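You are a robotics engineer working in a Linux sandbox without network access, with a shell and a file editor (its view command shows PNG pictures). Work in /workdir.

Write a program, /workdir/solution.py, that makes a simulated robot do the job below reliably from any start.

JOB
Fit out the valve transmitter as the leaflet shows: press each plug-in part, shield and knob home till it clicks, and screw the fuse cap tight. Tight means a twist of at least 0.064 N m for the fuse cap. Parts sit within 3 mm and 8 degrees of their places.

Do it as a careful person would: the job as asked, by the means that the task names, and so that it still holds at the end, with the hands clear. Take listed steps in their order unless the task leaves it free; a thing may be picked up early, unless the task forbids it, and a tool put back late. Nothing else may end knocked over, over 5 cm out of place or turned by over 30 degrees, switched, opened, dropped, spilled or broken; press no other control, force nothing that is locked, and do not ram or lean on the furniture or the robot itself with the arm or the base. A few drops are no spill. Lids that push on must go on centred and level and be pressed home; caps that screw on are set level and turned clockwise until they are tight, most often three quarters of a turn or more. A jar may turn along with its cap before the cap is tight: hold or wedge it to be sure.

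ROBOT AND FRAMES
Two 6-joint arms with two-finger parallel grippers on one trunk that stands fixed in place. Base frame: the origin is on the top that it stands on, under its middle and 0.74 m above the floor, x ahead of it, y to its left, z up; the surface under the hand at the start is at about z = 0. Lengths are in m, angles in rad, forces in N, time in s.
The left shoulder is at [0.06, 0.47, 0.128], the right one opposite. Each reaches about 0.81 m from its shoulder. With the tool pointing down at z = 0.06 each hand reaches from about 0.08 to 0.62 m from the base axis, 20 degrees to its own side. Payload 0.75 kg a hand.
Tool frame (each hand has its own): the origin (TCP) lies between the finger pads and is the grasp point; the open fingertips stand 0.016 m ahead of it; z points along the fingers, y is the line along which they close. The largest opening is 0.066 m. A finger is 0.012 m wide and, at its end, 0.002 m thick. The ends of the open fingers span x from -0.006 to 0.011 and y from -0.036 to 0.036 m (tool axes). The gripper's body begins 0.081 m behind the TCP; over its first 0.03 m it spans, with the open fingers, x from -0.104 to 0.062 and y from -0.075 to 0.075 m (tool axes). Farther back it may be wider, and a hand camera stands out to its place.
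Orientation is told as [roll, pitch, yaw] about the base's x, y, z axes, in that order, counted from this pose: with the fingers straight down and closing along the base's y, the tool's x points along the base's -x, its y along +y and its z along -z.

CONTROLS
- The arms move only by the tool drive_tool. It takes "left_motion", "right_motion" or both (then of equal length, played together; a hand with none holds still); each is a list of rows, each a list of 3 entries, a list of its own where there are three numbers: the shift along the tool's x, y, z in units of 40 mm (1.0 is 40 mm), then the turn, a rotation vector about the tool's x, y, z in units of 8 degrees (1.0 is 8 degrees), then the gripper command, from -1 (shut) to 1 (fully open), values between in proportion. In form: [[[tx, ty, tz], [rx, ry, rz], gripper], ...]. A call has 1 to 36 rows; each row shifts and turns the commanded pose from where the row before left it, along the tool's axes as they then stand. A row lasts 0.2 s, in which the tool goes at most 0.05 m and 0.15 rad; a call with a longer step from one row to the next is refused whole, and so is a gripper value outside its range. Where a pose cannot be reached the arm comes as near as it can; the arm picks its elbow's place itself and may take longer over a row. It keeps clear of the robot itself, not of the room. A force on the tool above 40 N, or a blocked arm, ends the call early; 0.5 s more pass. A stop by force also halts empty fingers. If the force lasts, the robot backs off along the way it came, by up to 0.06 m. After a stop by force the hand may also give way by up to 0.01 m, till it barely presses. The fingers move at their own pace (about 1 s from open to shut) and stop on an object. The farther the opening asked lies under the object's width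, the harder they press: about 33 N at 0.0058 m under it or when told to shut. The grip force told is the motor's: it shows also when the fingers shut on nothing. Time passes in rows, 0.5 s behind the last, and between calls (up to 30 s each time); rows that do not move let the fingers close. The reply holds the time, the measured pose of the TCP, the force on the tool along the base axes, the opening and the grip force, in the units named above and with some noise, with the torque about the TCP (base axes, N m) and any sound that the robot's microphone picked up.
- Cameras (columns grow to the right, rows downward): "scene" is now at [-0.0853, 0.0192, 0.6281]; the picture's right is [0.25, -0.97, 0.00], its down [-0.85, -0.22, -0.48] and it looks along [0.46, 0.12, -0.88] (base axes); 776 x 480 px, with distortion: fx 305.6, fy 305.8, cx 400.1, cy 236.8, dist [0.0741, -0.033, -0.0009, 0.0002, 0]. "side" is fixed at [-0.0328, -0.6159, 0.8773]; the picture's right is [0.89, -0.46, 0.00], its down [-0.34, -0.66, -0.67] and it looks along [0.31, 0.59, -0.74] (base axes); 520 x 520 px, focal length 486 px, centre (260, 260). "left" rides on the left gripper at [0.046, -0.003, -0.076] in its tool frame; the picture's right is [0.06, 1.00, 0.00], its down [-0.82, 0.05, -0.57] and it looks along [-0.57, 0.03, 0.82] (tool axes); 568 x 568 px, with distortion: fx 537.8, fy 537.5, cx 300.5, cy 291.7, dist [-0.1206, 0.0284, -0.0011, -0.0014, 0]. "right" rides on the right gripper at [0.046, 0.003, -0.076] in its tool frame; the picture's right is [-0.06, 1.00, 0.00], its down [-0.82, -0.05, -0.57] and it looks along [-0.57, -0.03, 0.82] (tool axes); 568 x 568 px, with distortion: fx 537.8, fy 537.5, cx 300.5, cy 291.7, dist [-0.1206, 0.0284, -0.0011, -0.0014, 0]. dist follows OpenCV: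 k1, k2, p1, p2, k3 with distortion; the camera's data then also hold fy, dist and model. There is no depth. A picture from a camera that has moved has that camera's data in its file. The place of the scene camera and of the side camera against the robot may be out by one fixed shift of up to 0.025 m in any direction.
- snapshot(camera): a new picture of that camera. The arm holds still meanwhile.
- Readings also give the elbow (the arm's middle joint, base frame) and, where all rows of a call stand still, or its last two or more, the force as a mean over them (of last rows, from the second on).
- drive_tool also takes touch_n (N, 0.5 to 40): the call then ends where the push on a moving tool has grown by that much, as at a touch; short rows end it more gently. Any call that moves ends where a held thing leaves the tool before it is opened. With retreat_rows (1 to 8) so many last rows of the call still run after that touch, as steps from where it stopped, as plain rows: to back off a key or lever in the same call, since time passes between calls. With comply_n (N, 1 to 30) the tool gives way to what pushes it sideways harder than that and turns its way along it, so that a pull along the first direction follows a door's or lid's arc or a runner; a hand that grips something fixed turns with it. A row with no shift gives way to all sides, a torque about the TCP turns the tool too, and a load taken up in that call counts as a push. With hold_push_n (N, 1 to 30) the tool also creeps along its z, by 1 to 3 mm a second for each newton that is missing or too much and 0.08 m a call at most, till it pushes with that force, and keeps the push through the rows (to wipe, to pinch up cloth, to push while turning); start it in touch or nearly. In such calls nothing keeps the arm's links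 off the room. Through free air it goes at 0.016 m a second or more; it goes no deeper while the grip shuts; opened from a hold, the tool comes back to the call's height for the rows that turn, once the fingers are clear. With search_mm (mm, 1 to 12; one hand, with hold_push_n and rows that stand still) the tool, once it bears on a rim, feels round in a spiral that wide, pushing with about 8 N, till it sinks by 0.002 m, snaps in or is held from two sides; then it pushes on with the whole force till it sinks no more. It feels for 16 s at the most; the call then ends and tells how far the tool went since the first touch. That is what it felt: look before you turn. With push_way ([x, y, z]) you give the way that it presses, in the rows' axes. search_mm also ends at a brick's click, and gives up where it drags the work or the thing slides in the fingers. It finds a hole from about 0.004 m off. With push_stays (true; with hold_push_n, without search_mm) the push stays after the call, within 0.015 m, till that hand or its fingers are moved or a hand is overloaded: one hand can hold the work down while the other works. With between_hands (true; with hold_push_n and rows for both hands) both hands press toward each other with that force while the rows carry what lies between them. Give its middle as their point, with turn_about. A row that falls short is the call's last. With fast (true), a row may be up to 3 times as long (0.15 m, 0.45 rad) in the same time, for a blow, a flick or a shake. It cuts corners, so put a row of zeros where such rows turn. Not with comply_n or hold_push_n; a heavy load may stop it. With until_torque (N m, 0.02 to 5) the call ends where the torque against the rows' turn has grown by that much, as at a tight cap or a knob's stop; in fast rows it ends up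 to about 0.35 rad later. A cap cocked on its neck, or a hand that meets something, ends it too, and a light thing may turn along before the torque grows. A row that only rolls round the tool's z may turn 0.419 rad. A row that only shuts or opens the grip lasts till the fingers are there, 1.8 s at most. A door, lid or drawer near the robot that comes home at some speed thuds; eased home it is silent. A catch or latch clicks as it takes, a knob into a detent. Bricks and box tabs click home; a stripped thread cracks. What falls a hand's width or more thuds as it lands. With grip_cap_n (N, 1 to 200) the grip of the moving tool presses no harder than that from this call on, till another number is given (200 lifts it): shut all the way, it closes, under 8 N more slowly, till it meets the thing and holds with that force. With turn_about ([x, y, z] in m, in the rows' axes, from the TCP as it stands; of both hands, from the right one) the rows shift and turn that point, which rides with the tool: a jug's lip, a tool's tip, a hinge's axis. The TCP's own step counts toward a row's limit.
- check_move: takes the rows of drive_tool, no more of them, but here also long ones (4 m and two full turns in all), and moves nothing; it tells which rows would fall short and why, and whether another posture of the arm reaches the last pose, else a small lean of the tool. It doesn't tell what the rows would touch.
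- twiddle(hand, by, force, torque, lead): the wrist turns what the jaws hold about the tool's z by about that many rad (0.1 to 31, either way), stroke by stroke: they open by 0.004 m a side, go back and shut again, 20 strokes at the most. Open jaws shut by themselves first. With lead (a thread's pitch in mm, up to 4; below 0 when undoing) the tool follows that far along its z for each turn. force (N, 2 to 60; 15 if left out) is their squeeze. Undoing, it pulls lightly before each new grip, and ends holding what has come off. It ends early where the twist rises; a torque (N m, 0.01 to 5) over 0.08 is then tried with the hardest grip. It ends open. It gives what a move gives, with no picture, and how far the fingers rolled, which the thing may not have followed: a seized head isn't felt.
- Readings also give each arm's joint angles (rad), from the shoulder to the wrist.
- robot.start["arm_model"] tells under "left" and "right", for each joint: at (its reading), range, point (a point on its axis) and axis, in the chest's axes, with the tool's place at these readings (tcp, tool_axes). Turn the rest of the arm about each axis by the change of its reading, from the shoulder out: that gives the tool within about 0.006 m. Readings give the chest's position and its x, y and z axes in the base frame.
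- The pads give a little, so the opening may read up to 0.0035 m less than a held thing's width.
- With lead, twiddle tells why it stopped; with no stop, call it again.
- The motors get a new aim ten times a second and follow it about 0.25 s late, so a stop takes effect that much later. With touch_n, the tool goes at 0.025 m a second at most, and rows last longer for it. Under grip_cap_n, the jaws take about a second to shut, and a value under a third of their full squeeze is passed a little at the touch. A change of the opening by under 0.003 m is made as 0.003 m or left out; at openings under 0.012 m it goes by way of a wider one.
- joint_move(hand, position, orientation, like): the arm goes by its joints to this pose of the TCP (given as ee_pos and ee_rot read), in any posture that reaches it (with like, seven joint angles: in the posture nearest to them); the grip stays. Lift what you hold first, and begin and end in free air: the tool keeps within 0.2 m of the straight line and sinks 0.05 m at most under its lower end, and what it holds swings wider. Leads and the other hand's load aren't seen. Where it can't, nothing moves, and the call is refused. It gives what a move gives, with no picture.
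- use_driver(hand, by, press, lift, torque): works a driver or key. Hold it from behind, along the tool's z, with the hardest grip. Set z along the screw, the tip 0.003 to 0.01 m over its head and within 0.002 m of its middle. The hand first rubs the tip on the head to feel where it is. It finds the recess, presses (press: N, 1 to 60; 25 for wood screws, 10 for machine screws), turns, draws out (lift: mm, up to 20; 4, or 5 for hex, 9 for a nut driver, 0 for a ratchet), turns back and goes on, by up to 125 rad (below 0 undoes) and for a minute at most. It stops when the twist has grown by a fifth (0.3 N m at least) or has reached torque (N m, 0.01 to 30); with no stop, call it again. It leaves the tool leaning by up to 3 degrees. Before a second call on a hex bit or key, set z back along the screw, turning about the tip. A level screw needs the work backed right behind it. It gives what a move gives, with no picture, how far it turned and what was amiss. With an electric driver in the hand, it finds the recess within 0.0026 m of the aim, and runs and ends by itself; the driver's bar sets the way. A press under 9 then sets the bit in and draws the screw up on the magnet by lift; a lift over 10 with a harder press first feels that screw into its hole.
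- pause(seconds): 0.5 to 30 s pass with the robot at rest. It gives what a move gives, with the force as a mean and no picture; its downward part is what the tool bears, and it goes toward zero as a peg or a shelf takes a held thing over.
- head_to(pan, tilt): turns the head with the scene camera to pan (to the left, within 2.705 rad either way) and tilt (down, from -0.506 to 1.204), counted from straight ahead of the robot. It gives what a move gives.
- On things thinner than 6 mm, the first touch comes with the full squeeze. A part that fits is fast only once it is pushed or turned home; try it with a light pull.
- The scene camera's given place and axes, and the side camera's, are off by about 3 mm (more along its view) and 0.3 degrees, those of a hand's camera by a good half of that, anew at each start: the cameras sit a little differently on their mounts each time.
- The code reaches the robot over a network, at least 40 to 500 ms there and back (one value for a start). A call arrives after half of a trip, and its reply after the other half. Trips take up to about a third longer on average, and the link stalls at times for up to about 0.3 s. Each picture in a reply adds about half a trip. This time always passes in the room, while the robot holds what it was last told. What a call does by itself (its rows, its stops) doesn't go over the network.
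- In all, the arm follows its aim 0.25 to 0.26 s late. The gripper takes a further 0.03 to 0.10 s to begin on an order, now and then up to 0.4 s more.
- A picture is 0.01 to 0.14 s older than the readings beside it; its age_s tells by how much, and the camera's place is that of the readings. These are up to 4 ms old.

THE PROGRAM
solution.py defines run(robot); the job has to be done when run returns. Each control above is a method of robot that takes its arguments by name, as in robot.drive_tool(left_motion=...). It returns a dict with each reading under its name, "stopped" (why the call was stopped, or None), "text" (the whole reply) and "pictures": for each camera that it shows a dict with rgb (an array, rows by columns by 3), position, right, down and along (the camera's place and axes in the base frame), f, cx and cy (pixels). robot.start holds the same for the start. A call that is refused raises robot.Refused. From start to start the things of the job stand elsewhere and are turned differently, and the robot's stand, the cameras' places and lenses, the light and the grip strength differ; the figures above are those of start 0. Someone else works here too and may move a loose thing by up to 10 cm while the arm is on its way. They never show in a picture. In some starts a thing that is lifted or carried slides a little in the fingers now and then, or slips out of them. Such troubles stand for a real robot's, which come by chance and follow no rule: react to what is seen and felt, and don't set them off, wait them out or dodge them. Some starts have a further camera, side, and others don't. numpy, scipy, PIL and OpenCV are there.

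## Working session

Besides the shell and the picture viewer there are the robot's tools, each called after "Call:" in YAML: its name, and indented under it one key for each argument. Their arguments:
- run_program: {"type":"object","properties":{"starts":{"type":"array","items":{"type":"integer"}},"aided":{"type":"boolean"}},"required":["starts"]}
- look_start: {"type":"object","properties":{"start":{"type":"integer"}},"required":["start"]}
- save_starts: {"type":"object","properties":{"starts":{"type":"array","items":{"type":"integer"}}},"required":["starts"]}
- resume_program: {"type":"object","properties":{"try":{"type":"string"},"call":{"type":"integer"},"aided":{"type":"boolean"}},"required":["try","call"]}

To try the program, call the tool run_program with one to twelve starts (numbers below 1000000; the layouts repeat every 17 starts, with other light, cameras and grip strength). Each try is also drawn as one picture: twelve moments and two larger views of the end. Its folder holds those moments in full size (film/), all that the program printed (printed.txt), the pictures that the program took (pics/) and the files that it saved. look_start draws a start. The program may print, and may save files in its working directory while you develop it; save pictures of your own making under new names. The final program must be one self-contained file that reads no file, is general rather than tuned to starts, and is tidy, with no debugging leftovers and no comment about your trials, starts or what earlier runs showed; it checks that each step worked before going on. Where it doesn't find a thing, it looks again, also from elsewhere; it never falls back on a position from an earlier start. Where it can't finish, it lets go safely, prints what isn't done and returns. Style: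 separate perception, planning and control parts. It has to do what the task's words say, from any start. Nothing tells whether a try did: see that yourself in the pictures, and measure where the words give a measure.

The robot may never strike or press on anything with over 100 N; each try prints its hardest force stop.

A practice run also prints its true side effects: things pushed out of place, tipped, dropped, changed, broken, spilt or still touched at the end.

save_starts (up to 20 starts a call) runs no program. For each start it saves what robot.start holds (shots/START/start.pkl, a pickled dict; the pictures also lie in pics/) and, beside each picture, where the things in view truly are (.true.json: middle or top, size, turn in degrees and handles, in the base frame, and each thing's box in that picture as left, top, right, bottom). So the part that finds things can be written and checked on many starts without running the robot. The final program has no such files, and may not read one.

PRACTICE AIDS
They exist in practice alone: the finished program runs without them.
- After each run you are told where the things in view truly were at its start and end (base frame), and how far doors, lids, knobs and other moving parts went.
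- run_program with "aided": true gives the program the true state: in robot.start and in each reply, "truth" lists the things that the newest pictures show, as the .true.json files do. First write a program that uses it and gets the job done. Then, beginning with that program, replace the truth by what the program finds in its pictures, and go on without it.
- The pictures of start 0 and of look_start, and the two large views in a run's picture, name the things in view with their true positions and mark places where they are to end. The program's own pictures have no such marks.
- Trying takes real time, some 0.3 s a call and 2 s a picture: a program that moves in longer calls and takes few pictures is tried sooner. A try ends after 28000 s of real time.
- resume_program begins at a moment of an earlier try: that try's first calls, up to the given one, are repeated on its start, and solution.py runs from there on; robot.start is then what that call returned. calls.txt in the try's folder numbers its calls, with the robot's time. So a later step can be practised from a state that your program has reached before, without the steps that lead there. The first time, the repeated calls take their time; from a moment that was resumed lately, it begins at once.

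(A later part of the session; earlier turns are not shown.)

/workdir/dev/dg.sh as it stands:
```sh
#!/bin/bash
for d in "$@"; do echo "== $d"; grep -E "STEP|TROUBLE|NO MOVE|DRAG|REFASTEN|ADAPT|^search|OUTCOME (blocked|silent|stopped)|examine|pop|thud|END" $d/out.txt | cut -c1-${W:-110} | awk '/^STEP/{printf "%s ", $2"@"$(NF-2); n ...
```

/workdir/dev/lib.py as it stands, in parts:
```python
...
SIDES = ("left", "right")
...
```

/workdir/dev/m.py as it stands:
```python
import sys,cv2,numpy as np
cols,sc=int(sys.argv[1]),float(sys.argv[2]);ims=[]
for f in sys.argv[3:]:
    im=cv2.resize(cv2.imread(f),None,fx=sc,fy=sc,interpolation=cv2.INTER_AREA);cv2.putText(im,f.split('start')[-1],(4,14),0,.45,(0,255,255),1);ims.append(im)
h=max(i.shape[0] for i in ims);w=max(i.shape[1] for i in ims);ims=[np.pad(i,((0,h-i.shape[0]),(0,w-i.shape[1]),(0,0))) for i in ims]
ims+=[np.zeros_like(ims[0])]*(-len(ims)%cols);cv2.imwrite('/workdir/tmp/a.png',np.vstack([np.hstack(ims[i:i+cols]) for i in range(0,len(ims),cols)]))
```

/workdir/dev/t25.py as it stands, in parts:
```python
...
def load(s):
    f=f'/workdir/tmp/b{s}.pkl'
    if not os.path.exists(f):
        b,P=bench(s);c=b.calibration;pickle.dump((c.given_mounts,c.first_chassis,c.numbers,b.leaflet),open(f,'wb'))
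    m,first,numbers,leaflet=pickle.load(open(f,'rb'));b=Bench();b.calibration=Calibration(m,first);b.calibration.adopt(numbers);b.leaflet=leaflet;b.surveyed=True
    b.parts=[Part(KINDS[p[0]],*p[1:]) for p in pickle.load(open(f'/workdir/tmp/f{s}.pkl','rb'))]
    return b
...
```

```bash
cd /workdir; cat src/m_paths.py src/r_arm.py
```

```text
# ======================================================================
# Planning: free space and paths
# ======================================================================

FAR = 0.04
TRAVEL_CLEARANCE = 0.012
JOINT_WEIGHT = np.array([1.6, 1.6, 1.3, 0.8, 0.8, 0.6])
NO_LOAD = np.zeros((0, 4))


def arm_balls(kinematics, q, opening, load=NO_LOAD):
    """Centres (..., n, 3) and radii (n) of the balls on the upper arm, the forearm and the hand."""
    hand = np.concatenate([GRIPPER_BALLS, finger_balls(opening), load])
    groups = zip(kinematics.links(q), (UPPER_ARM_BALLS, FOREARM_BALLS, hand))
    return [(move_points(pose, balls[:, :3]), balls[:, 3]) for pose, balls in groups]


def gap_between(centres, radii, other_centres, other_radii):
    squares = (centres ** 2).sum(-1)[..., :, None] + (other_centres ** 2).sum(-1)[..., None, :]
    apart = np.sqrt(np.maximum(squares - 2 * centres @ np.swapaxes(other_centres, -1, -2), 0))
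    return (apart - radii[:, None] - other_radii).min((-1, -2), initial=FAR + 0.02)


def gap_to_solids(centres, radii, solids, gap):
    """Narrows the gaps found so far, up to FAR, by those between each set of balls (m, n, 3) and the solids."""
    gap = np.minimum(gap, FAR)
    low, high = (centres - radii[:, None]).min(1), (centres + radii[:, None]).max(1)
    for solid in solids:
        middle = solid.pose[:3, 3]
        apart = np.maximum(low - middle - solid.extent, middle - solid.extent - high).max(1)
        near = (apart < gap) & (gap > -0.006)
        if near.any():
            gap[near] = np.minimum(gap[near], (solid.distance(centres[near]) - radii).min(1))
    return gap


class FreeSpace:
    """What one arm has to keep clear of at present."""

    def __init__(self, kinematics, offsets, table_height, solids, other_q):
        side = kinematics.side
        self.side, self.kinematics, self.table_height = side, kinematics, table_height
        self.offsets, (self.low, self.high) = offsets, JOINT_RANGE[side] + offsets
        self.solids = solids + base_solids(OTHER_SIDE[side]) + POLE_SOLIDS
        groups = arm_balls(NOMINAL[OTHER_SIDE[side]], other_q, FULL_OPENING)
        centres, radii = (np.concatenate(column) for column in zip(*groups))
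        self.other_arm = centres[radii > 0.012], radii[radii > 0.012] + 0.03

    def joint_room(self, q):
        """How far the joint nearest to its limit is from it; negative where q is out of range."""
        return np.nan_to_num(np.minimum(q - self.low, self.high - q).min(-1), nan=-1.0)

    def guard_gap(self, q):
        """How far the fingers are, by the robot's own reckoning, from where it does not let them go."""
        gaps, folded = np.full(len(q), FAR), np.flatnonzero(q[:, 2] > 1.7)
        tools = NOMINAL[self.side].tool(q[folded] - self.offsets)
        near = np.linalg.norm(tools[:, :2, 3] - SHOULDER[self.side][:2], axis=1) < 0.22
        centres = move_points(tools[near], GUARDED_BALLS[:, :3])
        gaps[folded[near]] = gap_to_solids(centres, GUARDED_BALLS[:, 3], guard_solids(self.side), gaps[folded[near]])
        return gaps

    def clearance(self, q, opening, load=NO_LOAD):
        """The least gap, up to FAR, at each of the postures q (m, 6); negative where one is not usable."""
        return self.gaps(q, opening, load).min(0)

    def gaps(self, q, opening, load=NO_LOAD):
        """As clearance, with the gap between the table and the fingertips or their load told apart."""
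        gaps = np.full((2, len(q)), -1.0)
        usable = np.flatnonzero(self.joint_room(q) > 0)
        for start in range(0, len(usable), 400):
            chunk = usable[start:start + 400]
            gaps[:, chunk] = self._gaps(q[chunk], opening, load)
        return gaps

    def _gaps(self, q, opening, load):
        upper, fore, hand = arm_balls(self.kinematics, q, opening, load)
        heights = hand[0][..., Z] - hand[1] - self.table_height
        own = len(GRIPPER_BALLS)
        gap = np.min([heights[:, :own].min(1), (fore[0][..., Z] - fore[1]).min(1) - self.table_height, self.guard_gap(q)], 0)
        for balls, solids in ((hand, self.solids + base_solids(self.side)), (fore, self.solids), (upper, self.solids)):
            gap = gap_to_solids(*balls, solids, gap)
        clear = gap > -0.002
        bulky = hand[1] > 0.012
        upper, fore = (upper[0][clear], upper[1]), (fore[0][clear], fore[1])
        body = hand[0][clear][:, bulky], hand[1][bulky]
        sticking_out = hand[0][clear, :own - 3], hand[1][:own - 3]
        gap[clear] = np.min([gap[clear], gap_between(*body, *upper) - 0.015, gap_between(*sticking_out, *fore) + 0.025,
                             gap_between(*body, *self.other_arm), gap_between(*fore, *self.other_arm)], axis=0)
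        return gap, heights[:, own:].min(1)


def joint_distance(a, b):
    return np.linalg.norm((a - b) * JOINT_WEIGHT, axis=-1)


def joint_line(start, end, step=0.03):
    return np.linspace(start, end, int(joint_distance(start, end) / step) + 2)


def straight_line(kinematics, start, end, step=0.004):
    """Postures that take the tool straight from one pose to another."""
    change = to_vector(inverse(start) @ end)
    count = int(max(np.linalg.norm(change[:3]), 0.1 * np.linalg.norm(change[3:])) / step) + 2
    return kinematics.joints(np.array([blend(start, end, share) for share in np.linspace(0, 1, count)]))


class PathFinder:
    """Finds a way between two postures, as a list of corners in joint space."""

    def __init__(self, space, start, goal, opening, load):
        self.space, self.opening, self.load = space, opening, load
        self.ends = np.array([start, goal])
        self.end_gaps = space.clearance(self.ends, opening, load)
        self.random = np.random.default_rng(0)

    def is_free(self, a, b):
        line = joint_line(a, b)
        from_ends = joint_distance(line[:, None], self.ends)
        needed = np.minimum(TRAVEL_CLEARANCE, (self.end_gaps - 0.001 + 0.03 * from_ends).min(1))
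        return (self.space.clearance(line, self.opening, self.load) >= needed).all()

    def raised(self, q):
        """Postures with the tool straight above where it is at q."""
        kinematics = self.space.kinematics
        above = kinematics.joints(shift(z=np.array([0.03, 0.07, 0.12])) @ kinematics.tool(q))
        return [q] + [p for p in above if self.space.joint_room(p) > 0 and self.is_free(q, p)]

    def find(self):
        start, goal = self.ends
        if self.is_free(start, goal):
            return [start, goal]
        trees = [[[end, p] for p in self.raised(end)] for end in (start, goal)]
        for a, b in sorted(itertools.product(*trees), key=lambda pair: sum(joint_distance(*w) for w in pair)):
            if self.is_free(a[-1], b[-1]):
                return self.shortened(a + b[::-1])
        for round_number in range(600):
            low = np.maximum(self.ends.min(0) - 0.3 - round_number / 200, self.space.low)
            high = np.minimum(self.ends.max(0) + 0.3 + round_number / 200, self.space.high)
            sample = self.random.uniform(low, high)
            if self.space.clearance(sample[None], self.opening, self.load)[0] < TRAVEL_CLEARANCE:
                continue
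            ways = [self.extend(tree, sample) for tree in trees]
            if all(ways):
                return self.shortened(ways[0] + ways[1][::-1])
        return None

    def extend(self, tree, sample):
        for way in sorted(tree, key=lambda w: joint_distance(w[-1], sample))[:3]:
            if self.is_free(way[-1], sample):
                tree.append(way + [sample])
                return tree[-1]
        return None

    def shortened(self, corners):
        for _ in range(2):
            dense = [q for a, b in zip(corners, corners[1:]) for q in joint_line(a, b, 0.4)[:-1]] + [corners[-1]]
            corners, i = [dense[0]], 0
            while i < len(dense) - 1:
                i = next((j for j in range(len(dense) - 1, i + 1, -1) if self.is_free(dense[i], dense[j])), i + 1)
                corners.append(dense[i])
            corners.reverse()
        return corners


# ======================================================================
# Control: one arm
# ======================================================================

ROW_SHIFT, ROW_TURN = 0.04, 8 * DEG
MAX_ROWS = 36
LEAST_SHIFT = 0.00013       # a row that shifts by less is not carried out
# For each joint: torque to the radian, its lag at rest and through friction, and how far these vary between arms.
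STIFFNESS = np.array([170.0, 265.0, 250.0, 68.0, 120.0, 18.0])
LAGS = np.array([(0, -3.1, 4.9, 0, 0, 0), (2.6, 8.4, 6.2, 1.8, 3.0, 3.2)]) * 1e-3
LAG_SPREAD = np.array([(1, 1.3, 2.2, 1.5, 1.5, 0.7), (0.6, 1.3, 1.2, 0.9, 0.8, 0.5)]) * 1e-3
STICKING_PER_NM = np.array([0, 1.58, 0.36, 2.0, 0, 0]) * 1e-3
SAG_SHARE = 0.73


class Arm:
    """Moves one arm by its joints, making up for their sag and friction."""

    def __init__(self, robot, side):
        self.robot, self.side = robot, side
        self.nominal = self.kinematics = NOMINAL[side]
        self.offsets = np.zeros(6)
        self.lags, self.lag_doubt = LAGS.copy(), np.diag(LAG_SPREAD.ravel() ** 2)
        self.clicks = 0         # latches heard to take, less those heard to let go
        self.place_of_pop = np.zeros(3)
        self.note(robot.start)
        self.aim = self.read_pose
        self.grip = 1.0

    def note(self, reply):
        """Takes in the readings of a reply."""
        self.reply = reply
        turn = Rotation.from_euler("xyz", reply[self.side + "_ee_rot"]).as_matrix()
        self.read_pose = make_pose(turn, reply[self.side + "_ee_pos"]) @ FINGERS_DOWN
        self.read_q = self.nominal.joints(self.read_pose)
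        self.opening = reply[self.side + "_opening"]
        self.listen(reply)

    def listen(self, reply):
        sounds = re.findall(r"\w+", str(reply.get("heard") or ""))
        self.clicks += sounds.count("snap") - sounds.count("pop")
        if "pop" in sounds:
            self.place_of_pop = self.tool[:3, 3]
        trace("HEARD", sounds)

    @property
    def q(self):
        return self.read_q + self.offsets

    @property
    def tool(self):
        return self.kinematics.tool(self.q)

    def joint_aim(self, q, heading=0.0, exerted=0.0):
        """The aims under which the arm is at q, with the joints going the ways of heading and exerting torques."""
        weight = self.nominal.gravity_torque(q)
        sticking = self.lags[1] + STICKING_PER_NM * np.abs(weight - exerted)
        return q - self.offsets + self.lags[0] + (exerted - SAG_SHARE * weight) / STIFFNESS + heading * sticking

    def learn_lags(self, aim, heading):
        """Refines the lags from where a slow, free move has left the joints."""
        effect = np.c_[np.eye(6), np.diag(heading)]
        wobble = 0.004 * np.linalg.inv(self.kinematics.jacobian(self.q, self.tool[:3, 3]))[:, 3:]
        noise = wobble @ wobble.T + np.diag(0.0018 ** 2 + (2 * LAGS[1] * (heading == 0)) ** 2)
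        surprise = aim - self.joint_aim(self.q, heading)
        weight = np.linalg.inv(effect @ self.lag_doubt @ effect.T + noise)
        if surprise @ weight @ surprise < 60:
            gain = self.lag_doubt @ effect.T @ weight
            self.lags += (gain @ surprise).reshape(2, 6)
            self.lag_doubt += 0.02 * np.diag(LAG_SPREAD.ravel() ** 2) - gain @ effect @ self.lag_doubt

    def relax(self):
        """Makes the present posture the commanded one, which also clears what error the rows have summed up."""
        q = self.joint_aim(self.q)
        aim = self.nominal.tool(q)
        angles = Rotation.from_matrix((aim @ FINGERS_DOWN)[:3, :3]).as_euler("xyz")
        try:
            self.note(self.robot.joint_move(hand=self.side, position=aim[:3, 3].tolist(), orientation=angles.tolist(),
                                            like=np.insert(q * JOINT_SIGN[self.side], 2, 0).tolist()))
            self.aim = aim
        except self.robot.Refused as refusal:
            trace("   relax refused", refusal)
            self.aim = self.read_pose

    def send(self, aims):
        """Plays joint aims, a row each unless the step is too long. Returns why the robot stopped early, or None."""
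        poses, rows = [self.aim], []
        for pose in self.nominal.tool(np.array(aims)):
            start, whole = poses[-1], to_vector(inverse(poses[-1]) @ pose)
            count = int(max(np.linalg.norm(whole[:3]) / 0.048, np.linalg.norm(whole[3:]) / 0.146)) + 1
            if np.linalg.norm(whole[:3]) < LEAST_SHIFT:
                pose[:3, 3] = start[:3, 3]
            poses += [blend(start, pose, (k + 1) / count) for k in range(count)]
        for before, after in zip(poses, poses[1:]):
            step = to_vector(inverse(before) @ after)
            rows.append([(step[:3] / ROW_SHIFT).tolist(), (step[3:] / ROW_TURN).tolist(), self.grip])
        for first in range(0, len(rows), MAX_ROWS):
            try:
                self.note(self.robot.drive_tool(**{self.side + "_motion": rows[first:first + MAX_ROWS]}))
                reason = self.reply["stopped"] or ("out of reach" if "out of reach" in self.reply["text"] else None)
            except self.robot.Refused as refusal:
                reason = str(refusal)
            if reason:
                trace("   STOPPED", reason)
                self.relax()
                return reason
            self.aim = poses[min(first + MAX_ROWS, len(rows))]
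        return None

    def paced(self, path, pace):
        """The postures of a path at which the rows end, easing in and out."""
        poses = self.nominal.tool(path)
        steps = inverse(poses[:-1]) @ poses[1:]
        turns = Rotation.from_matrix(steps[:, :3, :3]).magnitude()
        effort = np.max([np.linalg.norm(steps[:, :3, 3], axis=1) / ROW_SHIFT, turns / ROW_TURN * 1.1,
                         np.abs(np.diff(path, axis=0)).max(1) / 0.17], axis=0)
        done = np.r_[0, np.cumsum(effort + 1e-9)] / pace
        rows = int(np.ceil(done[-1])) + 2
        ease = np.minimum(np.minimum(np.arange(rows) + 1, rows - np.arange(rows)) / 2, 1)
        marks = np.cumsum(ease) / ease.sum() * done[-1]
        return np.array([np.interp(marks, done, column) for column in path.T]).T

    def follow(self, path, pace=0.85, learn=False):
        """Goes along closely spaced postures and comes to rest at the last."""
        postures = self.paced(np.array(path), pace)
        moves = np.diff(np.r_[[self.q], postures], axis=0)
        heading, aims = np.zeros(6), []
        for q, move in zip(postures, moves):
            heading = np.where(np.abs(move) > 1e-4, np.sign(move), heading)
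            aims.append(self.joint_aim(q, heading))
        stopped = self.send(aims + [aims[-1], self.joint_aim(postures[-1])])
        if learn and not stopped:
            self.learn_lags(aims[-1], heading)
        return stopped

    def go_straight(self, tool, pace=0.4, learn=False):
        path = straight_line(self.kinematics, self.tool, tool)
        if np.isnan(path).any():
            return "out of reach"
        return self.follow(path, pace, learn)

    def miss(self, tool, point):
        """How far a point on the tool, given in its frame, is from where it would be at that tool pose; and the turn."""
        error = to_vector(shift(*-point) @ inverse(tool) @ self.tool @ shift(*point))
        return np.r_[tool[:3, :3] @ error[:3], tool[:3, :3] @ error[3:]]

    def settle(self, tool, point=np.zeros(3), tolerance=0.001, tries=5):
        """Nudges the joints until a point on the tool is in place; says whether it got there."""
        goal = self.kinematics.joints(tool)
        for attempt in range(tries + 1):
            miss = self.miss(tool, point)
            trace("   settle", miss * 1e3, (self.q - goal) * 1e3)
            if np.linalg.norm(miss * (1, 1, 0.3, 0.03, 0.03, 0.015)) < tolerance * (1 + 0.1 * attempt):
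                return True
            if attempt == tries or np.isnan(goal).any():
                return False
            error = goal - self.q
            heading = np.where(np.abs(error) > np.maximum(0.0011, 0.25 * LAGS[1]), np.sign(error), 0)
            rest, aim = self.joint_aim(goal), self.joint_aim(goal, heading)
            if not self.send([aim, aim, aim, rest]):
                self.learn_lags(aim, heading)
        return False

    def set_grip(self, opening, **options):
        """Opens or closes the fingers; an opening of 0 grips."""
        self.grip = float(np.clip(2 * opening / FULL_OPENING - 1, -1, 1))
        self.note(self.robot.drive_tool(**{self.side + "_motion": [[[0.0] * 3, [0.0] * 3, self.grip]]}, **options))

    def open_to(self, opening):
        if abs(self.opening - opening) > 0.0015 or self.grip == -1:
            self.set_grip(opening)

    def blend_to(self, aim, rows):
        start = self.nominal.joints(self.aim)
        rows = max(rows, int(np.abs(aim - start).sum() / 0.12) + 1)
        return self.send(list(np.linspace(start, aim, rows + 1)[1:]) + [aim])

    def push(self, tool, point, force, rolling=False):
        """Bears down with a force at a point of the base frame, going towards a tool pose."""
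        q = self.kinematics.joints(tool)
        if np.isnan(q).any():
            return "out of reach"
        jacobian = self.kinematics.jacobian(q, point)
        heading = np.clip(np.linalg.solve(jacobian, np.r_[-UP, 0, 0, -rolling]) / 0.3, -1, 1)
        return self.blend_to(self.joint_aim(q, heading, -force * jacobian[Z]), 2)

    def ease_off(self):
        self.blend_to(self.joint_aim(self.q), 3)
```

```bash
cd /workdir; cat src/n_views.py; cat runs/043_start119/calls.txt | cut -c1-200; ls runs/043_start119/ runs/043_start119/pics
```

```text
# ======================================================================
# Planning: where to look from
# ======================================================================

def camera_ring(target, distances, tilts, bearings=12, rolls=12):
    """Camera poses that look at a target from above and from all round."""
    grid = np.meshgrid(distances, np.array(tilts) * DEG, np.arange(bearings) * 2 * np.pi / bearings,
                       np.arange(rolls) * 2 * np.pi / rolls)
    distance, tilt, bearing, roll = (column.ravel() for column in grid)
    cameras = shift(*target) @ spin(Z, bearing) @ spin(Y, tilt) @ shift(z=distance) @ spin(X, np.pi) @ spin(Z, roll)
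    return cameras[(tilt > 0) | (bearing == 0)]


def reachable_views(space, mount, cameras):
    """Those cameras that the arm can safely take up, and its postures for them."""
    q = space.kinematics.joints(cameras @ inverse(mount))
    usable = space.joint_room(q) > 0.04
    usable[usable] = space.clearance(q[usable], FULL_OPENING) > 0.015
    return cameras[usable], q[usable]


def nearest_first(start, postures):
    """The postures in an order that makes for a short tour."""
    left, tour = list(postures), []
    while left:
        start = left.pop(int(np.argmin([joint_distance(start, q) for q in left])))
        tour.append(start)
    return tour


def calibration_views(space, mount, chassis, count, taken):
    """Views of the chassis in postures that differ as much as may be."""
    rings = [camera_ring((chassis @ (0, y, 0, 1))[:3], (0.2, 0.26), (15, 35, 50)) for y in (-0.04, 0.04)]
    postures = reachable_views(space, mount, np.concatenate(rings))[1]
    chosen = list(taken)
    for _ in range(min(count, len(postures))):
        unlike = np.linalg.norm((postures[:, None] - chosen) * (2, 1, 1, 1, 1, 0.7), axis=2).min(1)
        chosen.append(postures[unlike.argmax()])
    return chosen[len(taken):]


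def in_sight(picture, cameras, points, screens):
    """For each camera pose, which points it would show well; the picture lends its lens and finger mask."""
    seen = move_points(inverse(cameras), points)
    pixels = picture.pixels(seen)
    shows = seen[..., Z] > 0.05
    for step in ((0, 0), (-22, 0), (22, 0), (0, 22), (0, -22)):
        shows &= picture.shows(pixels + step)
    eyes = cameras[:, :3, 3]
    shows &= unit(eyes[:, None] - points)[..., Z] > np.cos(42 * DEG)
    for row, eye in zip(shows, eyes):
        row[row] = ~screened(points[row], eye, screens, 6 * MM)
    return shows


def covering_views(views, sights, wanted, least_gain):
    """Picks views, (camera, item) pairs, until each point is in sight as often as wanted, as far as that goes."""
    wanted, sights, chosen = wanted.copy(), sights.copy(), []
    eyes = np.array([camera[:3, 3] for camera, _ in views])
    while len(views):
        gain = sights @ np.maximum(wanted, 0) ** 2
        best = gain.argmax()
        if gain[best] < least_gain:
            break
        chosen.append(views[best][1])
        wanted -= sights[best]
        sights[np.linalg.norm(eyes - eyes[best], axis=1) < 0.07] &= ~sights[best]
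    return chosen


def close_view(spaces, mounts, point, direction, screens, postures):
    """The side and posture for a close look at a point, as nearly as may be from a direction; None if there is none."""
    cameras = camera_ring(point, (0.13, 0.18), (10, 25, 40, 55), 16)
    facing = unit(cameras[:, :3, 3] - point) @ direction
    cameras = cameras[facing > 0.3]
    eyes = np.unique(cameras[:, :3, 3].round(6), axis=0)
    hidden = np.array([eye for eye in eyes if screened(point[None], eye, screens, 0.004)[0]]).reshape(-1, 3)
    cameras = cameras[np.linalg.norm(cameras[:, None, :3, 3] - hidden, axis=2).min(1, initial=1) > 0.001]
    options = []
    for space in spaces:
        for camera, q in zip(*reachable_views(space, mounts[space.side], cameras)):
            ray = camera[:3, 3] - point
            merit = unit(ray) @ direction - 2 * np.linalg.norm(ray) - 0.03 * joint_distance(q, postures[space.side])
            options.append((merit, space.side, q))
    return max(options, key=lambda option: option[0])[1:] if options else None


def view_before_grasp(space, mount, tool, rise, point, least_opening):
    """A posture near a grasp from which the hand's camera sees a point, and the opening to have there; or None."""
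    steps = [(rise, 0), (rise, 0.03), (0.02, 0.04), (0.02, 0.07), (0.005, 0.06), (rise + 0.03, 0.05)]
    tools = np.array([shift(z=up) @ tool @ shift(z=-back) for up, back in steps])
    seen = unit(move_points(inverse(tools @ mount), point[None])[:, 0])
    q = space.kinematics.joints(tools)
    for least_facing, opening in itertools.product(np.cos([17 * DEG, 25 * DEG]), (FULL_OPENING, least_opening)):
        usable = (seen[:, Z] > least_facing) & (space.joint_room(q) > 0.02) & (space.clearance(q, opening) > 0.006)
        if usable.any():
            return q[usable.argmax()], opening
    return None
1 0.8 s joint_move
2 3.4 s drive_tool
3 4.2 s joint_move
4 5.4 s head_to
5 5.5 s snapshot
runs/043_start119/:
calls.txt
film
film.png
out.txt
pics
printed.txt
solution.py

runs/043_start119/pics:
000_left.json
000_left.png
000_right.json
000_right.png
000_scene.json
000_scene.png
000_side.json
000_side.png
006_scene.json
006_scene.png
```

```bash
cd /workdir; W=130 dev/dg.sh runs/043_start133 | sed 's/  */ /g' | head -90
```

```text
== runs/043_start133
search None 49 {} [('output valve', 'lying', 0.93), ('output valve', 'lying', 0.86), ('coil', 'lying', 1.02), ('shield', 'lying', 
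0@#109 examine coil 1.075 2
 ADAPT [-2.2 -0.2 -4.4 -0.5 -3.3 6.9]
1@#147 2@#178 3@#212 4@#238 5@#263 TROUBLE the small valve has been moved
6@#311 examine small valve 1.23 3
7@#372 TROUBLE the fingers have missed the small valve
 examine small valve 1.011 3
 OUTCOME blocked [290.2 -58.7 56.5]
 ADAPT [-0.9 0.3 3.3 -1.4 26. -4.4]
8@#486 examine shield 1.206 2
 examine shield 1.286 2
 examine shield 1.269 2
 OUTCOME silent [290.2 57.3 50. ]
 OUTCOME blocked [290.2 -58.7 50. ]
9@#583 TROUBLE the shield has slipped out of the fingers
search [ 0.4 -0.4 0.1] 5 {} [('shield', 'lying', 1.0), ('relay', 'lying', 1.07), ('fuse cap', 'standing', 0.85), ('knob', 'standi
 examine shield 1.236 2
10@#655 11@#720 examine relay 0.879 2
 ADAPT [ -0.5 0. 1. -2.2 112.9 1.5]
 OUTCOME blocked [284.2 111.3 57. ]
12@#796 13@#830 14@#971 ADAPT [ 1.5 -0. -5.6 1.1 0.5 -1.7]
 examine red crystal 0.299 3
 examine red crystal 0.0 1
search [ 0.2 -0.3 0. ] 5 {'red crystal': 1} [('knob', 'standing', 1.16), ('knob', 'standing', 1.07), ('yellow crystal', 'lying', 
 examine red crystal 0.471 3
search [ 0.2 -0.1 0. ] 5 {} [('knob', 'standing', 1.16), ('knob', 'standing', 1.07), ('yellow crystal', 'lying', 1.07), ('blue cr
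TROUBLE the fingers have missed the red crystal
TROUBLE the fingers have missed the red crystal
TROUBLE the fingers have missed the red crystal
search [ 0.2 -0.3 0. ] 5 {'red crystal': 1} [('knob', 'standing', 1.16), ('knob', 'standing', 1.07), ('yellow crystal', 'lying', 
 examine red crystal 0.432 3
search [ 0.2 -0.3 0. ] 5 {'red crystal': 1} [('knob', 'standing', 1.16), ('knob', 'standing', 1.07), ('yellow crystal', 'lying', 
 examine red crystal 0.0 0
search [ 0.2 -0.3 0. ] 5 {'red crystal': 1} [('knob', 'standing', 1.16), ('knob', 'standing', 1.07), ('yellow crystal', 'lying', 
 examine red crystal 0.0 0
search [ 0.2 -0.3 0. ] 5 {'red crystal': 1} [('knob', 'standing', 1.16), ('knob', 'standing', 1.07), ('yellow crystal', 'lying', 
 examine red crystal 0.0 0
search None 33 {'red crystal': 1} [('knob', 'standing', 1.22), ('knob', 'standing', 1.15), ('yellow crystal', 'lying', 1.1), ('blu
search None 33 {'red crystal': 1} [('knob', 'standing', 1.22), ('knob', 'standing', 1.18), ('yellow crystal', 'lying', 1.12), ('bl
 examine red crystal 0.369 3
 examine red crystal 0.362 3
search [0.2 0.2 0.1] 4 {'red crystal': 1} [('knob', 'standing', 1.22), ('knob', 'standing', 1.18), ('yellow crystal', 'lying', 1.1
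 examine red crystal 0.428 3
search [0.2 0.2 0.1] 4 {'red crystal': 1} [('knob', 'standing', 1.22), ('knob', 'standing', 1.18), ('yellow crystal', 'lying', 1.1
 examine red crystal 0.0 1
search [ 0.2 -0.3 0. ] 5 {'red crystal': 1} [('knob', 'standing', 1.22), ('knob', 'standing', 1.18), ('yellow crystal', 'lying', 
 examine red crystal 0.485 4
search [ 0.2 -0.1 0. ] 5 {} [('knob', 'standing', 1.22), ('knob', 'standing', 1.18), ('yellow crystal', 'lying', 1.12), ('blue cr
 examine red crystal 0.273 3
search [ 0.2 -0.3 0. ] 5 {'red crystal': 1} [('knob', 'standing', 1.22), ('knob', 'standing', 1.18), ('yellow crystal', 'lying', 
 examine red crystal 0.0 0
search [ 0.2 -0.3 0. ] 5 {'red crystal': 1} [('knob', 'standing', 1.22), ('knob', 'standing', 1.18), ('yellow crystal', 'lying', 
 examine red crystal 0.439 4
search [ 0.2 -0.3 0. ] 5 {'red crystal': 1} [('knob', 'standing', 1.22), ('knob', 'standing', 1.18), ('yellow crystal', 'lying', 
 examine red crystal 0.542 2
NO MOVE
search None 33 {} [('red crystal', 'racked', 1.0), ('knob', 'standing', 1.22), ('knob', 'standing', 1.18), ('yellow crystal', 'lyi
NO MOVE
search None 33 {} [('red crystal', 'racked', 1.0), ('knob', 'standing', 1.21), ('knob', 'standing', 1.19), ('yellow crystal', 'lyi
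NO MOVE
END #1698 4512.4 rss 639 cpu 1002
```

```bash
cd /workdir; awk '/^STEP 14/{f=1} f' runs/043_start133/out.txt | grep -v "settle\|travel" | cut -c1-190 | head -60; ls runs/043_start133/ | grep "^o\(09[7-9]\|10[0-4]\)" | tr '\n' ' '
```

```text
STEP 14 red crystal #971 clicks 0
MOVE #971 t=2269.7 red crystal lying [ 233.8 -438.9    4.7] right tau 95 [14.   0.  10.5] -> lying [ 446.2 -532.7    4.5] cost 42.478 35.0 35.0 cpu 374
   track [57.5 57.9 59.  53.9] [array([ 0.2,  0.5, -0.1]), array([ 0.3,  0.5, -0.1]), array([ 0.3,  0.4, -1.4]), array([1. , 0.7, 1.5])]
   before grasp 0.575 0.646 [-0.1  0.3 -0.4 -0.9  0.1  0.1]
   TRUE pre #975 [1.  0.9 0.4] (90, -72.0) 90.067
   way round red crystal 0.185 0.653 0.719
   shut 17.8 19.0 [1.1 0.1 0.3] [1.1 0.1 0.3]
   in hand 0.462 [ 0.9  0.   0.3 -0.4 -0.  -0.3]
   in hand 0.462 [ 0.9  0.   0.3 -0.4 -0.  -0.3]
   TRUE ref #987 [ 1.2  1.2 -0.5] (90, -72.0) 90.069
   slide 0.0 [0. 0.] 0.441 0.441 0.441 down [-0.1  1. ]
   in hand 0.529 [ 0.4 -0.   0.1 -0.2 -0.  -0.1]
   TRUE held #989 [ 1.8  1.  -1.4] (90, -72.0) 89.953
   slide 0.0 [0. 0.] 0.393 0.393 0.393 down [-0.1  1. ]
   in hand 0.499 [ 0.3 -0.   0.1 -0.1 -0.  -0. ]
   TRUE held #991 [ 1.9  0.4 -1.5] (90, 180.0) 90.032
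   let go
MOVE #998 t=2350.2 red crystal lying [ 445.5 -520.7    4.5] right tau 40 [16.  0. 28.] -> racked [ 231.2 -260.7   10.5] cost 32.019 35.0 35.0 cpu 389
   track [57.5 57.3 56.5 56.4] [array([ 0.1, -1.7,  0.1]), array([ 0. , -2. ,  0.1]), array([-0. , -2. , -1.3]), array([ 0.1, -2.1,  1.5])]
   before grasp 0.575 0.713 [ 0.1  0.1 -1.7  1.1 -2.2 -0.2]
   TRUE pre #1001 [1.5 2.4 0.4] (90, 180.0) 90.123
   way round red crystal 0.081 0.712 0.713
   shut 17.8 19.0 [-0.8 -0.2 -0.8] [-0.6 -0.2 -0.5]
   in hand 0.394 [ 0.9  0.   0.5 -0.2 -1.8 -0.7]
   in hand 0.389 [ 1.2  0.   0.4 -0.2 -1.9 -0.5]
   TRUE ref #1011 [ 2.1  1.9 -0.8] (90, -179.0) 90.284
   slide 0.0 [0. 0.] 0.495 0.495 0.495 down [0.8 0.6]
   in hand 0.517 [ 0.1  0.   0.4  0.1 -1.   0.3]
   TRUE held #1013 [ 2.2  1.9 -1.6] (90, -180.0) 90.174
   slide 0.0 [-1.   7.5] 0.303 0.011 0.305 down [-0.6  0.8]
   in hand 0.52 [-0.1  0.  -0.  -0.1  1.8 -1.5]
   TRUE held #1015 [3.  1.4 6.2] (3, -46.0) 0.144
   ADAPT [ 1.5 -0.  -5.6  1.1  0.5 -1.7]
   slide 0.0 [0. 0.] 0.464 0.464 0.464 down [-0.6  0.8]
   in hand 0.489 [-0.  -0.  -0.1 -0.8  0.2 -1.2]
   TRUE held #1017 [2.8 2.4 6.6] (3, -46.0) 0.085
   chassis [0. 0.] 0.0 0
   hover [-0.2  0.4 10.6 -1.1  3.5  0.8]
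   sink 0 [0.2 0.  4.1 0.4 1.5 1.5] [2.1 0.4 0.2]
   sink 0 [ 0.6 -0.4 -0.9  0.5 -0.5 -2.4] [ 0.5 -0.7 -1.9]
   OUTCOME home [ 231.2 -260.7   10.5]
   let go
MOVE #1024 t=2409.1 red crystal racked [ 231.2 -260.7   22.5] right tau -30 [-0. -2. 33.] -> fitted [234.3 157.3  54. ] cost 13.303 25.0 25.0 cpu 394
   track [16.  29.  29.6 23.5] [array([-1.7, -1.4,  0.7]), array([ 4.1, -3.7, 32.3]), array([-0.8, -0.4, 23.2]), array([ 4.1, -5.1, 25.5])]
   before grasp 0.296 0.142 [ -0.3   0.8  -0.   27.3 -57.3 406.7]
   TRUE pre #1027 [ 1.6 -1.  -3.5] (42, -41.0) 3.61
   track [16.  29.  29.6 23.5] [array([-1.7, -1.4,  0.7]), array([ 4.1, -3.7, 32.3]), array([-0.8, -0.4, 23.2]), array([ 4.1, -5.1, 25.5])]
   track [41.1 31.3 43.7 36.1] [array([-1.2, -0.7,  2.9]), array([ 0.5,  0.7, 24.4]), array([-0.9, -1.1, 17.2]), array([1.3, 3.7, 0.3])]
   track [37.1 37.6 35.6 39.9] [array([ 0.3, -4.1, -0.3]), array([-0.1, -4.7, -0.2]), array([-0.1, -4.6, -4.1]), array([-0.4, -5.2,  3.5])]
   examine red crystal 0.299 3
   way round red crystal 0.0 0.0 0.0
   track [14.1  0.   0.   0. ] [array([-0.2,  0.1,  0.3]), array([12.,  7., -0.]), array([12.,  8.,  4.]), array([12.,  8., -4.])]
   way round red crystal 0.0 0.0 0.0
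   examine red crystal 0.0 1
search [ 0.2 -0.3  0. ] 5 {'red crystal': 1} [('knob', 'standing', 1.16), ('knob', 'standing', 1.07), ('yellow crystal', 'lying', 1.07), ('blue crystal', 'lying', 0.92)]
   askew red crystal [0.56, 0.59, 0.61, 0.75, 0.76]
   way round red crystal 0.039 0.664 0.815
   track [44.2 48.8 48.4 44.3] [array([0.4, 0.4, 0.4]), array([ 3.3,  3.5, -3.9]), array([ 3.4,  3.4, -7.2]), array([0.3, 0.4, 0.2])]
   track [43.9 49.1 44.9 49. ] [array([-1.2, -0.8,  2. ]), array([-1.6, -1. , -7.4]), array([ -2. ,  -0.4, -18. ]), array([-2. , -1.9,  1.2])]
   track [46.8 46.8 46.9 45.4] [array([ 1. ,  0. , -0.8]), array([ 1.5, -0.1, -4.1]), array([ 1. ,  0.1, -0.9]), array([  1.3,   0.6, -10.5])]
o0975_pre.jpg o0987_ref.jpg o0989_held.jpg o0991_held.jpg o1001_pre.jpg o1011_ref.jpg o1013_held.jpg o1015_held.jpg o1017_held.jpg o1027_examine.jpg o1027_pre.jpg o1029_examine.jpg o1031_examine.jpg o1044_examine.jpg o1046_askew.jpg o1046_examine.jpg o1048_askew.jpg 
```

```bash
cd /workdir; grep -n "def find_chassis" -B2 -A75 src/*.py | cut -d- -f3- | head -120
```

```text
src/h_calibration.py:93:def find_chassis(picture):
    """The chassis in a picture of the head's camera, as a pose level on the table; None if it is not seen."""
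    guesses = [shift(0.33, 0.015, DECK_HEIGHT + rise) @ spin(Z, turn)
               for rise in (-0.03, 0, 0.03) for turn in np.linspace(-0.2, 0.2, 9)]
    guess = search_outline(picture, CHASSIS_OUTLINE, guesses, 90)
    fit = fit_outline(picture, CHASSIS_OUTLINE, guess, [0.02] * 6)
    if fit.agreement < 0.55:
        return None
    return shift(fit.pose[X, 3], fit.pose[Y, 3], DECK_HEIGHT) @ spin(Z, np.arctan2(fit.pose[Y, X], fit.pose[X, X]))


def anchor_head_picture(picture, chassis):
    """Corrects the head camera's place by where it sees the chassis."""
    guesses = shift(z=np.array([-0.025, 0, 0.025])) @ chassis
    guess = search_outline(picture, CHASSIS_OUTLINE, guesses, 50)
    fit = fit_outline(picture, CHASSIS_OUTLINE, guess, [0.02] * 3 + [0.006] * 3)
    if fit.agreement > 0.5:
        picture.pose = chassis @ inverse(fit.pose) @ picture.pose


def find_leaflet(picture, chassis):
    """The leaflet's pose from a picture of the head's camera; None if it is not seen."""
    maps = edge_maps(picture, 2)
    best = (0, None)
    slides = shift(*np.meshgrid(np.arange(-0.06, 0.061, 0.004), np.arange(-0.16, 0.161, 0.004))).reshape(-1, 4, 4)
    for turn, lean in itertools.product(np.arange(-10, 11, 1.5) * DEG, LEAFLET_LEAN + np.array([-4, 0, 4]) * DEG):
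        guess = chassis @ shift(0.2, 0, 0.005 - DECK_HEIGHT) @ spin(Z, turn) @ spin(Y, -lean)
        points, _, tangents = edge_samples(picture, LEAFLET_OUTLINE, guess)
        pixels = picture.project(move_points(slides @ guess, points))
        cells = (np.clip(pixels, 0, picture.size - 2) / 2).astype(int)
        score = (maps[direction_bins(tangents), cells[..., 1], cells[..., 0]] * picture.shows(pixels)).mean(1)
        if score.max() > best[0]:
            best = (score.max(), slides[score.argmax()] @ guess)
    if best[1] is None:
        return None
    fit = fit_outline(picture, LEAFLET_OUTLINE, best[1], [0.002, 0.005, 0.003, 0.02, 0.02, 0.01], (2, 1.5, 1))
    return fit.pose if fit.agreement > 0.6 else None
```

```bash
cd /workdir; python dev/m.py 3 0.9 runs/043_start133/o1011_ref.jpg runs/043_start133/o1013_held.jpg runs/043_start133/o1015_held.jpg runs/043_start133/o1017_held.jpg runs/043_start133/o1027_pre.jpg runs/043_start133/o1029_examine.jpg
```

```text
(no output)
```

View /workdir/tmp/a.png

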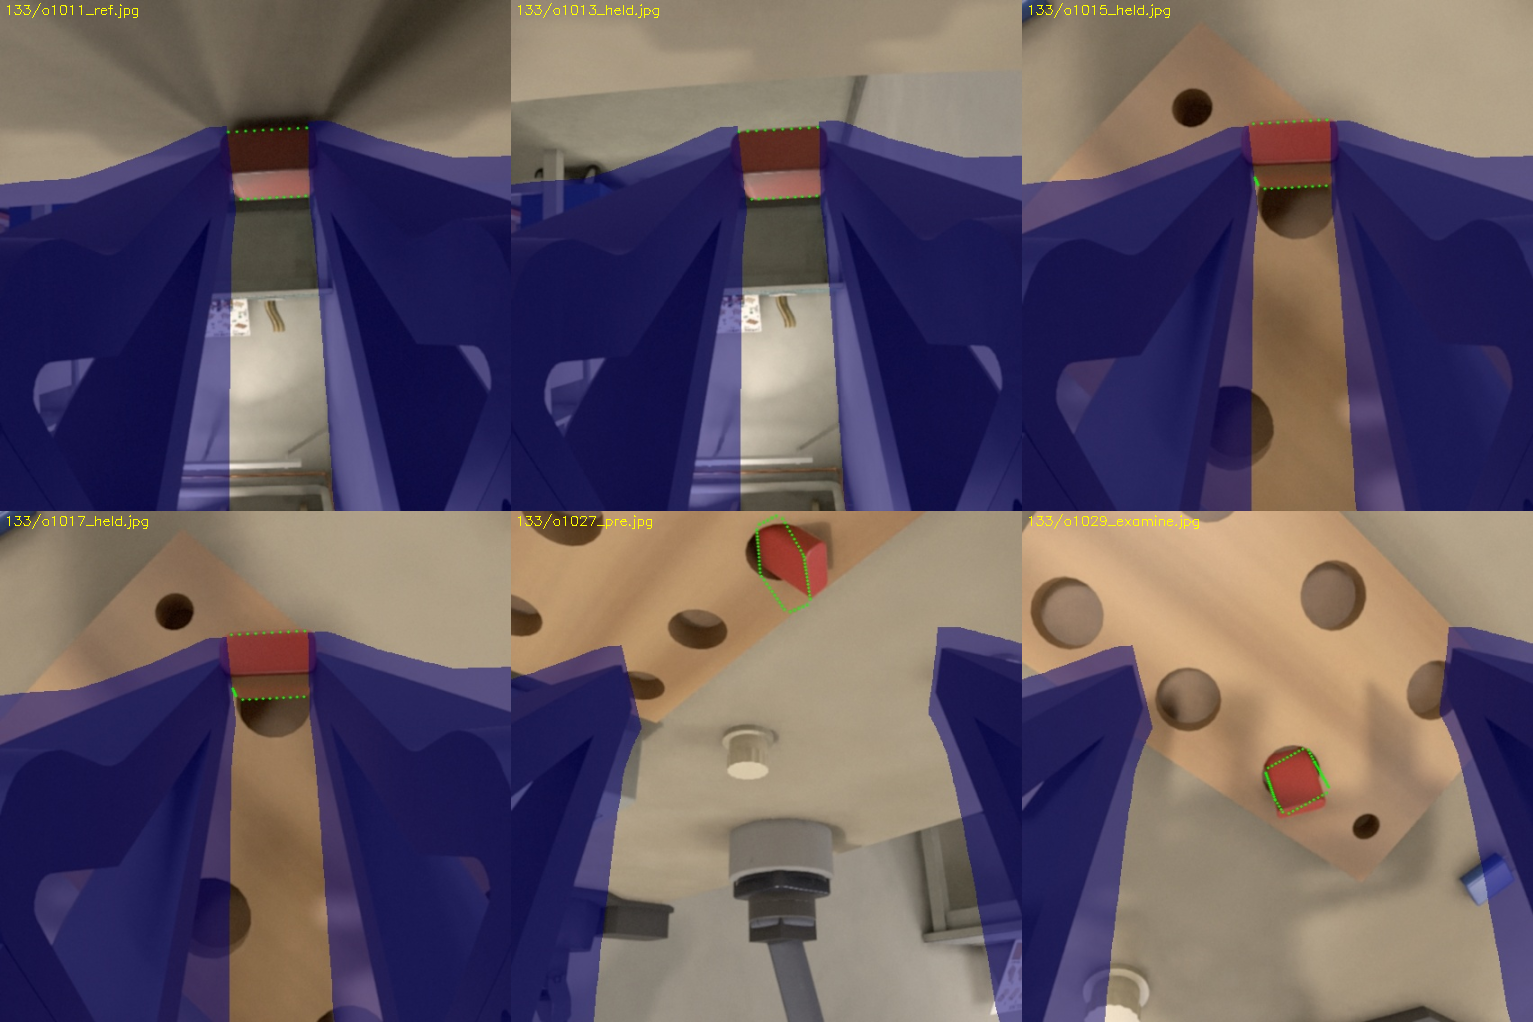

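Call:
save_starts:
  starts: [119]

```text
shots/119: start.pkl, pics/000_scene.true.json, pics/000_right.true.json, pics/000_left.true.json, pics/000_side.true.json
```

```bash
cd /workdir; awk '/^STEP 14/{f=1} f' runs/043_start133/out.txt | grep -v "settle\|travel\|track" | cut -c1-170 | sed -n 48,100p;  ls runs/043_start133/ | grep "^o\(10[4-9]\|11[0-5]\)" | tr '\n' ' '; export OMP_NUM_THREADS=1; cd dev; python -c "
from lib import *
import pickle
d=pickle.load(open('../shots/119/start.pkl','rb'))
for s in SIDES:print(s,d[s+'_ee_pos'],d[s+'_ee_rot'],d[s+'_joint angles'])
"; grep -n "def joints" -A42 ../src/b_robot.py
```

```text
search [ 0.2 -0.3  0. ] 5 {'red crystal': 1} [('knob', 'standing', 1.16), ('knob', 'standing', 1.07), ('yellow crystal', 'lying', 1.07), ('blue crystal', 'lying', 0.92)]
   askew red crystal [0.56, 0.59, 0.61, 0.75, 0.76]
   way round red crystal 0.039 0.664 0.815
   examine red crystal 0.471 3
search [ 0.2 -0.1  0. ] 5 {} [('knob', 'standing', 1.16), ('knob', 'standing', 1.07), ('yellow crystal', 'lying', 1.07), ('blue crystal', 'lying', 0.92), ('red crystal', 
MOVE #1067 t=2542.2 red crystal racked [ 227.  -263.6   20.5] right tau 40 [16.  0. 28.] -> racked [ 231.2 -260.7   10.5] cost 35.793 27.0 35.0 cpu 437
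   before grasp 0.441 0.253 [  0.9  -5.    0.4 -33.9  34.2 -66. ]
   TRUE pre #1070 [ 3.4 -3.1 -2.1] (42, -41.0) 51.54
MOVE #1070 t=2562.3 red crystal racked [ 229.9 -259.7   20.4] right tau 40 [16.  0. 28.] -> racked [ 231.2 -260.7   10.5] cost 36.03 27.0 35.0 cpu 446
   before grasp 0.44 0.271 [ -0.7   1.2   0.1  47.5  26.  -54.2]
   TRUE pre #1072 [ 3.7 -2.4 -2.1] (42, -41.0) 51.425
   shut 0.0 19.0 [-0.3 -0.1 -0. ] [-0.7 -0.7  4.5]
TROUBLE the fingers have missed the red crystal
MOVE #1082 t=2591.5 red crystal racked [ 229.7 -260.4   20.3] right tau -30 [-11.   0.  33.] -> racked [ 231.2 -212.7   10.5] cost 38.39 27.0 35.0 cpu 455
   before grasp 0.471 0.361 [ -0.3  -1.   -0.4 -30.5  13.9  -6.2]
   TRUE pre #1085 [ 4.4 -2.2 -2.2] (41, -40.0) 52.988
   shut 0.0 19.0 [-0.8 -0.5 -0.1] [-0.6 -0.4  3.1]
TROUBLE the fingers have missed the red crystal
MOVE #1094 t=2624.8 red crystal racked [ 229.  -260.5   20.4] right tau 20 [13.  0. 33.] -> racked [ 231.2 -260.7   10.5] cost 42.163 24.0 35.0 cpu 464
   before grasp 0.361 0.237 [  0.9   0.    0.2  28.9 -77.7 -26.2]
   TRUE pre #1097 [ 4.2 -2.4 -2.2] (42, -38.0) 57.655
   shut 0.0 19.0 [ 0.6 -0.6  0.4] [ 0.9 -1.   3.6]
TROUBLE the fingers have missed the red crystal
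search [ 0.2 -0.3  0. ] 5 {'red crystal': 1} [('knob', 'standing', 1.16), ('knob', 'standing', 1.07), ('yellow crystal', 'lying', 1.07), ('blue crystal', 'lying', 0.92)]
   askew red crystal [0.5, 0.5, 0.5, 0.52, 0.55]
   way round red crystal 0.011 0.475 0.452
   examine red crystal 0.432 3
search [ 0.2 -0.3  0. ] 5 {'red crystal': 1} [('knob', 'standing', 1.16), ('knob', 'standing', 1.07), ('yellow crystal', 'lying', 1.07), ('blue crystal', 'lying', 0.92)]
   askew red crystal [0.51, 0.51, 0.52, 0.58, 0.66]
   way round red crystal 0.0 0.0 0.0
   examine red crystal 0.0 0
search [ 0.2 -0.3  0. ] 5 {'red crystal': 1} [('knob', 'standing', 1.16), ('knob', 'standing', 1.07), ('yellow crystal', 'lying', 1.07), ('blue crystal', 'lying', 0.92)]
   askew red crystal [0.44, 0.45, 0.45, 0.45, 0.55]
   way round red crystal 0.0 0.0 0.0
   examine red crystal 0.0 0
search [ 0.2 -0.3  0. ] 5 {'red crystal': 1} [('knob', 'standing', 1.16), ('knob', 'standing', 1.07), ('yellow crystal', 'lying', 1.07), ('blue crystal', 'lying', 0.92)]
   askew red crystal [0.45, 0.45, 0.45, 0.47, 0.54]
   way round red crystal -0.021 0.421 0.463
   examine red crystal 0.0 0
   way round yellow crystal 0.036 1.105 1.106
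   way round blue crystal 0.427 1.027 1.026
search None 33 {'red crystal': 1} [('knob', 'standing', 1.22), ('knob', 'standing', 1.15), ('yellow crystal', 'lying', 1.1), ('blue crystal', 'lying', 1.03)]
   way round yellow crystal 0.039 1.121 1.121
   way round blue crystal 0.393 1.02 1.021
search None 33 {'red crystal': 1} [('knob', 'standing', 1.22), ('knob', 'standing', 1.18), ('yellow crystal', 'lying', 1.12), ('blue crystal', 'lying', 1.02)]
   askew red crystal [0.09, 0.09, 0.09, 0.09, 0.1]
   askew red crystal [0.52, 0.53, 0.53, 0.53, 0.53]
   way round red crystal -0.125 0.526 0.528
   examine red crystal 0.369 3
   askew red crystal [0.47, 0.48, 0.51, 0.52, 0.52]
   way round red crystal 0.08 0.434 0.497
   examine red crystal 0.362 3
search [0.2 0.2 0.1] 4 {'red crystal': 1} [('knob', 'standing', 1.22), ('knob', 'standing', 1.18), ('yellow crystal', 'lying', 1.12), ('blue crystal', 'lying', 1.02)]
o1044_examine.jpg o1046_askew.jpg o1046_examine.jpg o1048_askew.jpg o1050_askew.jpg o1052_askew.jpg o1052_examine.jpg o1055_askew.jpg o1057_examine.jpg o1070_pre.jpg o1072_pre.jpg o1085_pre.jpg o1097_pre.jpg o1121_askew.jpg o1124_askew.jpg o1126_askew.jpg o1126_examine.jpg o1128_askew.jpg o1130_askew.jpg o1130_examine.jpg o1132_examine.jpg o1144_askew.jpg o1146_askew.jpg o1149_askew.jpg o1151_askew.jpg o1153_askew.jpg left [0.2867, 0.3053, 0.3263] [0.005, 0.005, 0.0] [0.628, -0.209, 0.0, 1.468, 0.0, 1.89, 0.628]
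right [0.3518, -0.0418, 0.2364] [-0.012, 0.008, 0.002] [0.972, 0.805, 0.0, 0.269, 0.0, 2.082, 0.97]
39:    def joints(self, tool):
40-        """Joint angles for tool poses; nan where the wrist is out of reach."""
41-        tool = inverse(self.base) @ tool
42-        wrist = tool[..., :3, 3] - HAND * tool[..., :3, Z]
43-        out = np.hypot(wrist[..., X], wrist[..., Y])
44-        span = np.hypot(out, wrist[..., Z])
45-        upper, slant = np.hypot(ELBOW[X], ELBOW[Z]), np.arctan2(ELBOW[X], ELBOW[Z])
46-        with np.errstate(invalid="ignore", divide="ignore"):
47-            at_shoulder = np.arccos((upper ** 2 + span ** 2 - FOREARM ** 2) / (2 * upper * span))
48-            at_elbow = np.arccos((upper ** 2 + FOREARM ** 2 - span ** 2) / (2 * upper * FOREARM))
49-            waist = np.arctan2(wrist[..., Y], wrist[..., X])
50-            shoulder = np.pi / 2 - np.arctan2(wrist[..., Z], out) - at_shoulder - slant
51-            elbow = np.pi - at_elbow + slant
52-            rest = inverse(spin(Z, waist) @ spin(Y, shoulder + elbow - np.pi / 2)) @ tool @ spin(Y, -np.pi / 2)
53-            return np.stack([waist, shoulder, elbow, np.arctan2(rest[..., 1, 0], -rest[..., 2, 0]),
54-                             np.arccos(np.clip(rest[..., 0, 0], -1, 1)),
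55-                             np.arctan2(rest[..., 0, 1], rest[..., 0, 2])], -1)
56-
57-    def axes(self, q):
58-        """Direction of each joint's axis, and a point on it."""
59-        upper, fore, tool = self.links(q)
60-        wrist = (fore @ shift(x=FOREARM))[:3, 3]
61-        pitch = (fore @ spin(X, q[3]))[:3, Y]
62-        axes = np.array([self.base[:3, Z], upper[:3, Y], fore[:3, Y], fore[:3, X], pitch, tool[:3, Z]])
63-        return axes, np.array([upper[:3, 3], upper[:3, 3], fore[:3, 3], wrist, wrist, wrist])
64-
65-    def jacobian(self, q, point):
66-        """Shift of a point on the tool, and the tool's turn, per radian of each joint."""
67-        axes, origins = self.axes(q)
68-        return np.c_[np.cross(axes, point - origins), axes].T
69-
70-    def gravity_torque(self, q):
71-        upper, fore, tool = self.links(q)
72-        axes, origins = self.axes(q)
73-        links = ((0.79, upper @ (0.02, 0, 0.2, 1), 2), (0.85, fore @ (0.2, 0, 0, 1), 3),
74-                 (0.75, tool @ (-0.008, 0, -0.105, 1), 6))
75-        torque = np.zeros(6)
76-        for mass, centre, carriers in links:
77-            moments = np.cross(centre[:3] - origins, -9.81 * mass * UP)
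78-            torque[:carriers] += (moments * axes).sum(1)[:carriers]
79-        return torque
80-
81-
```

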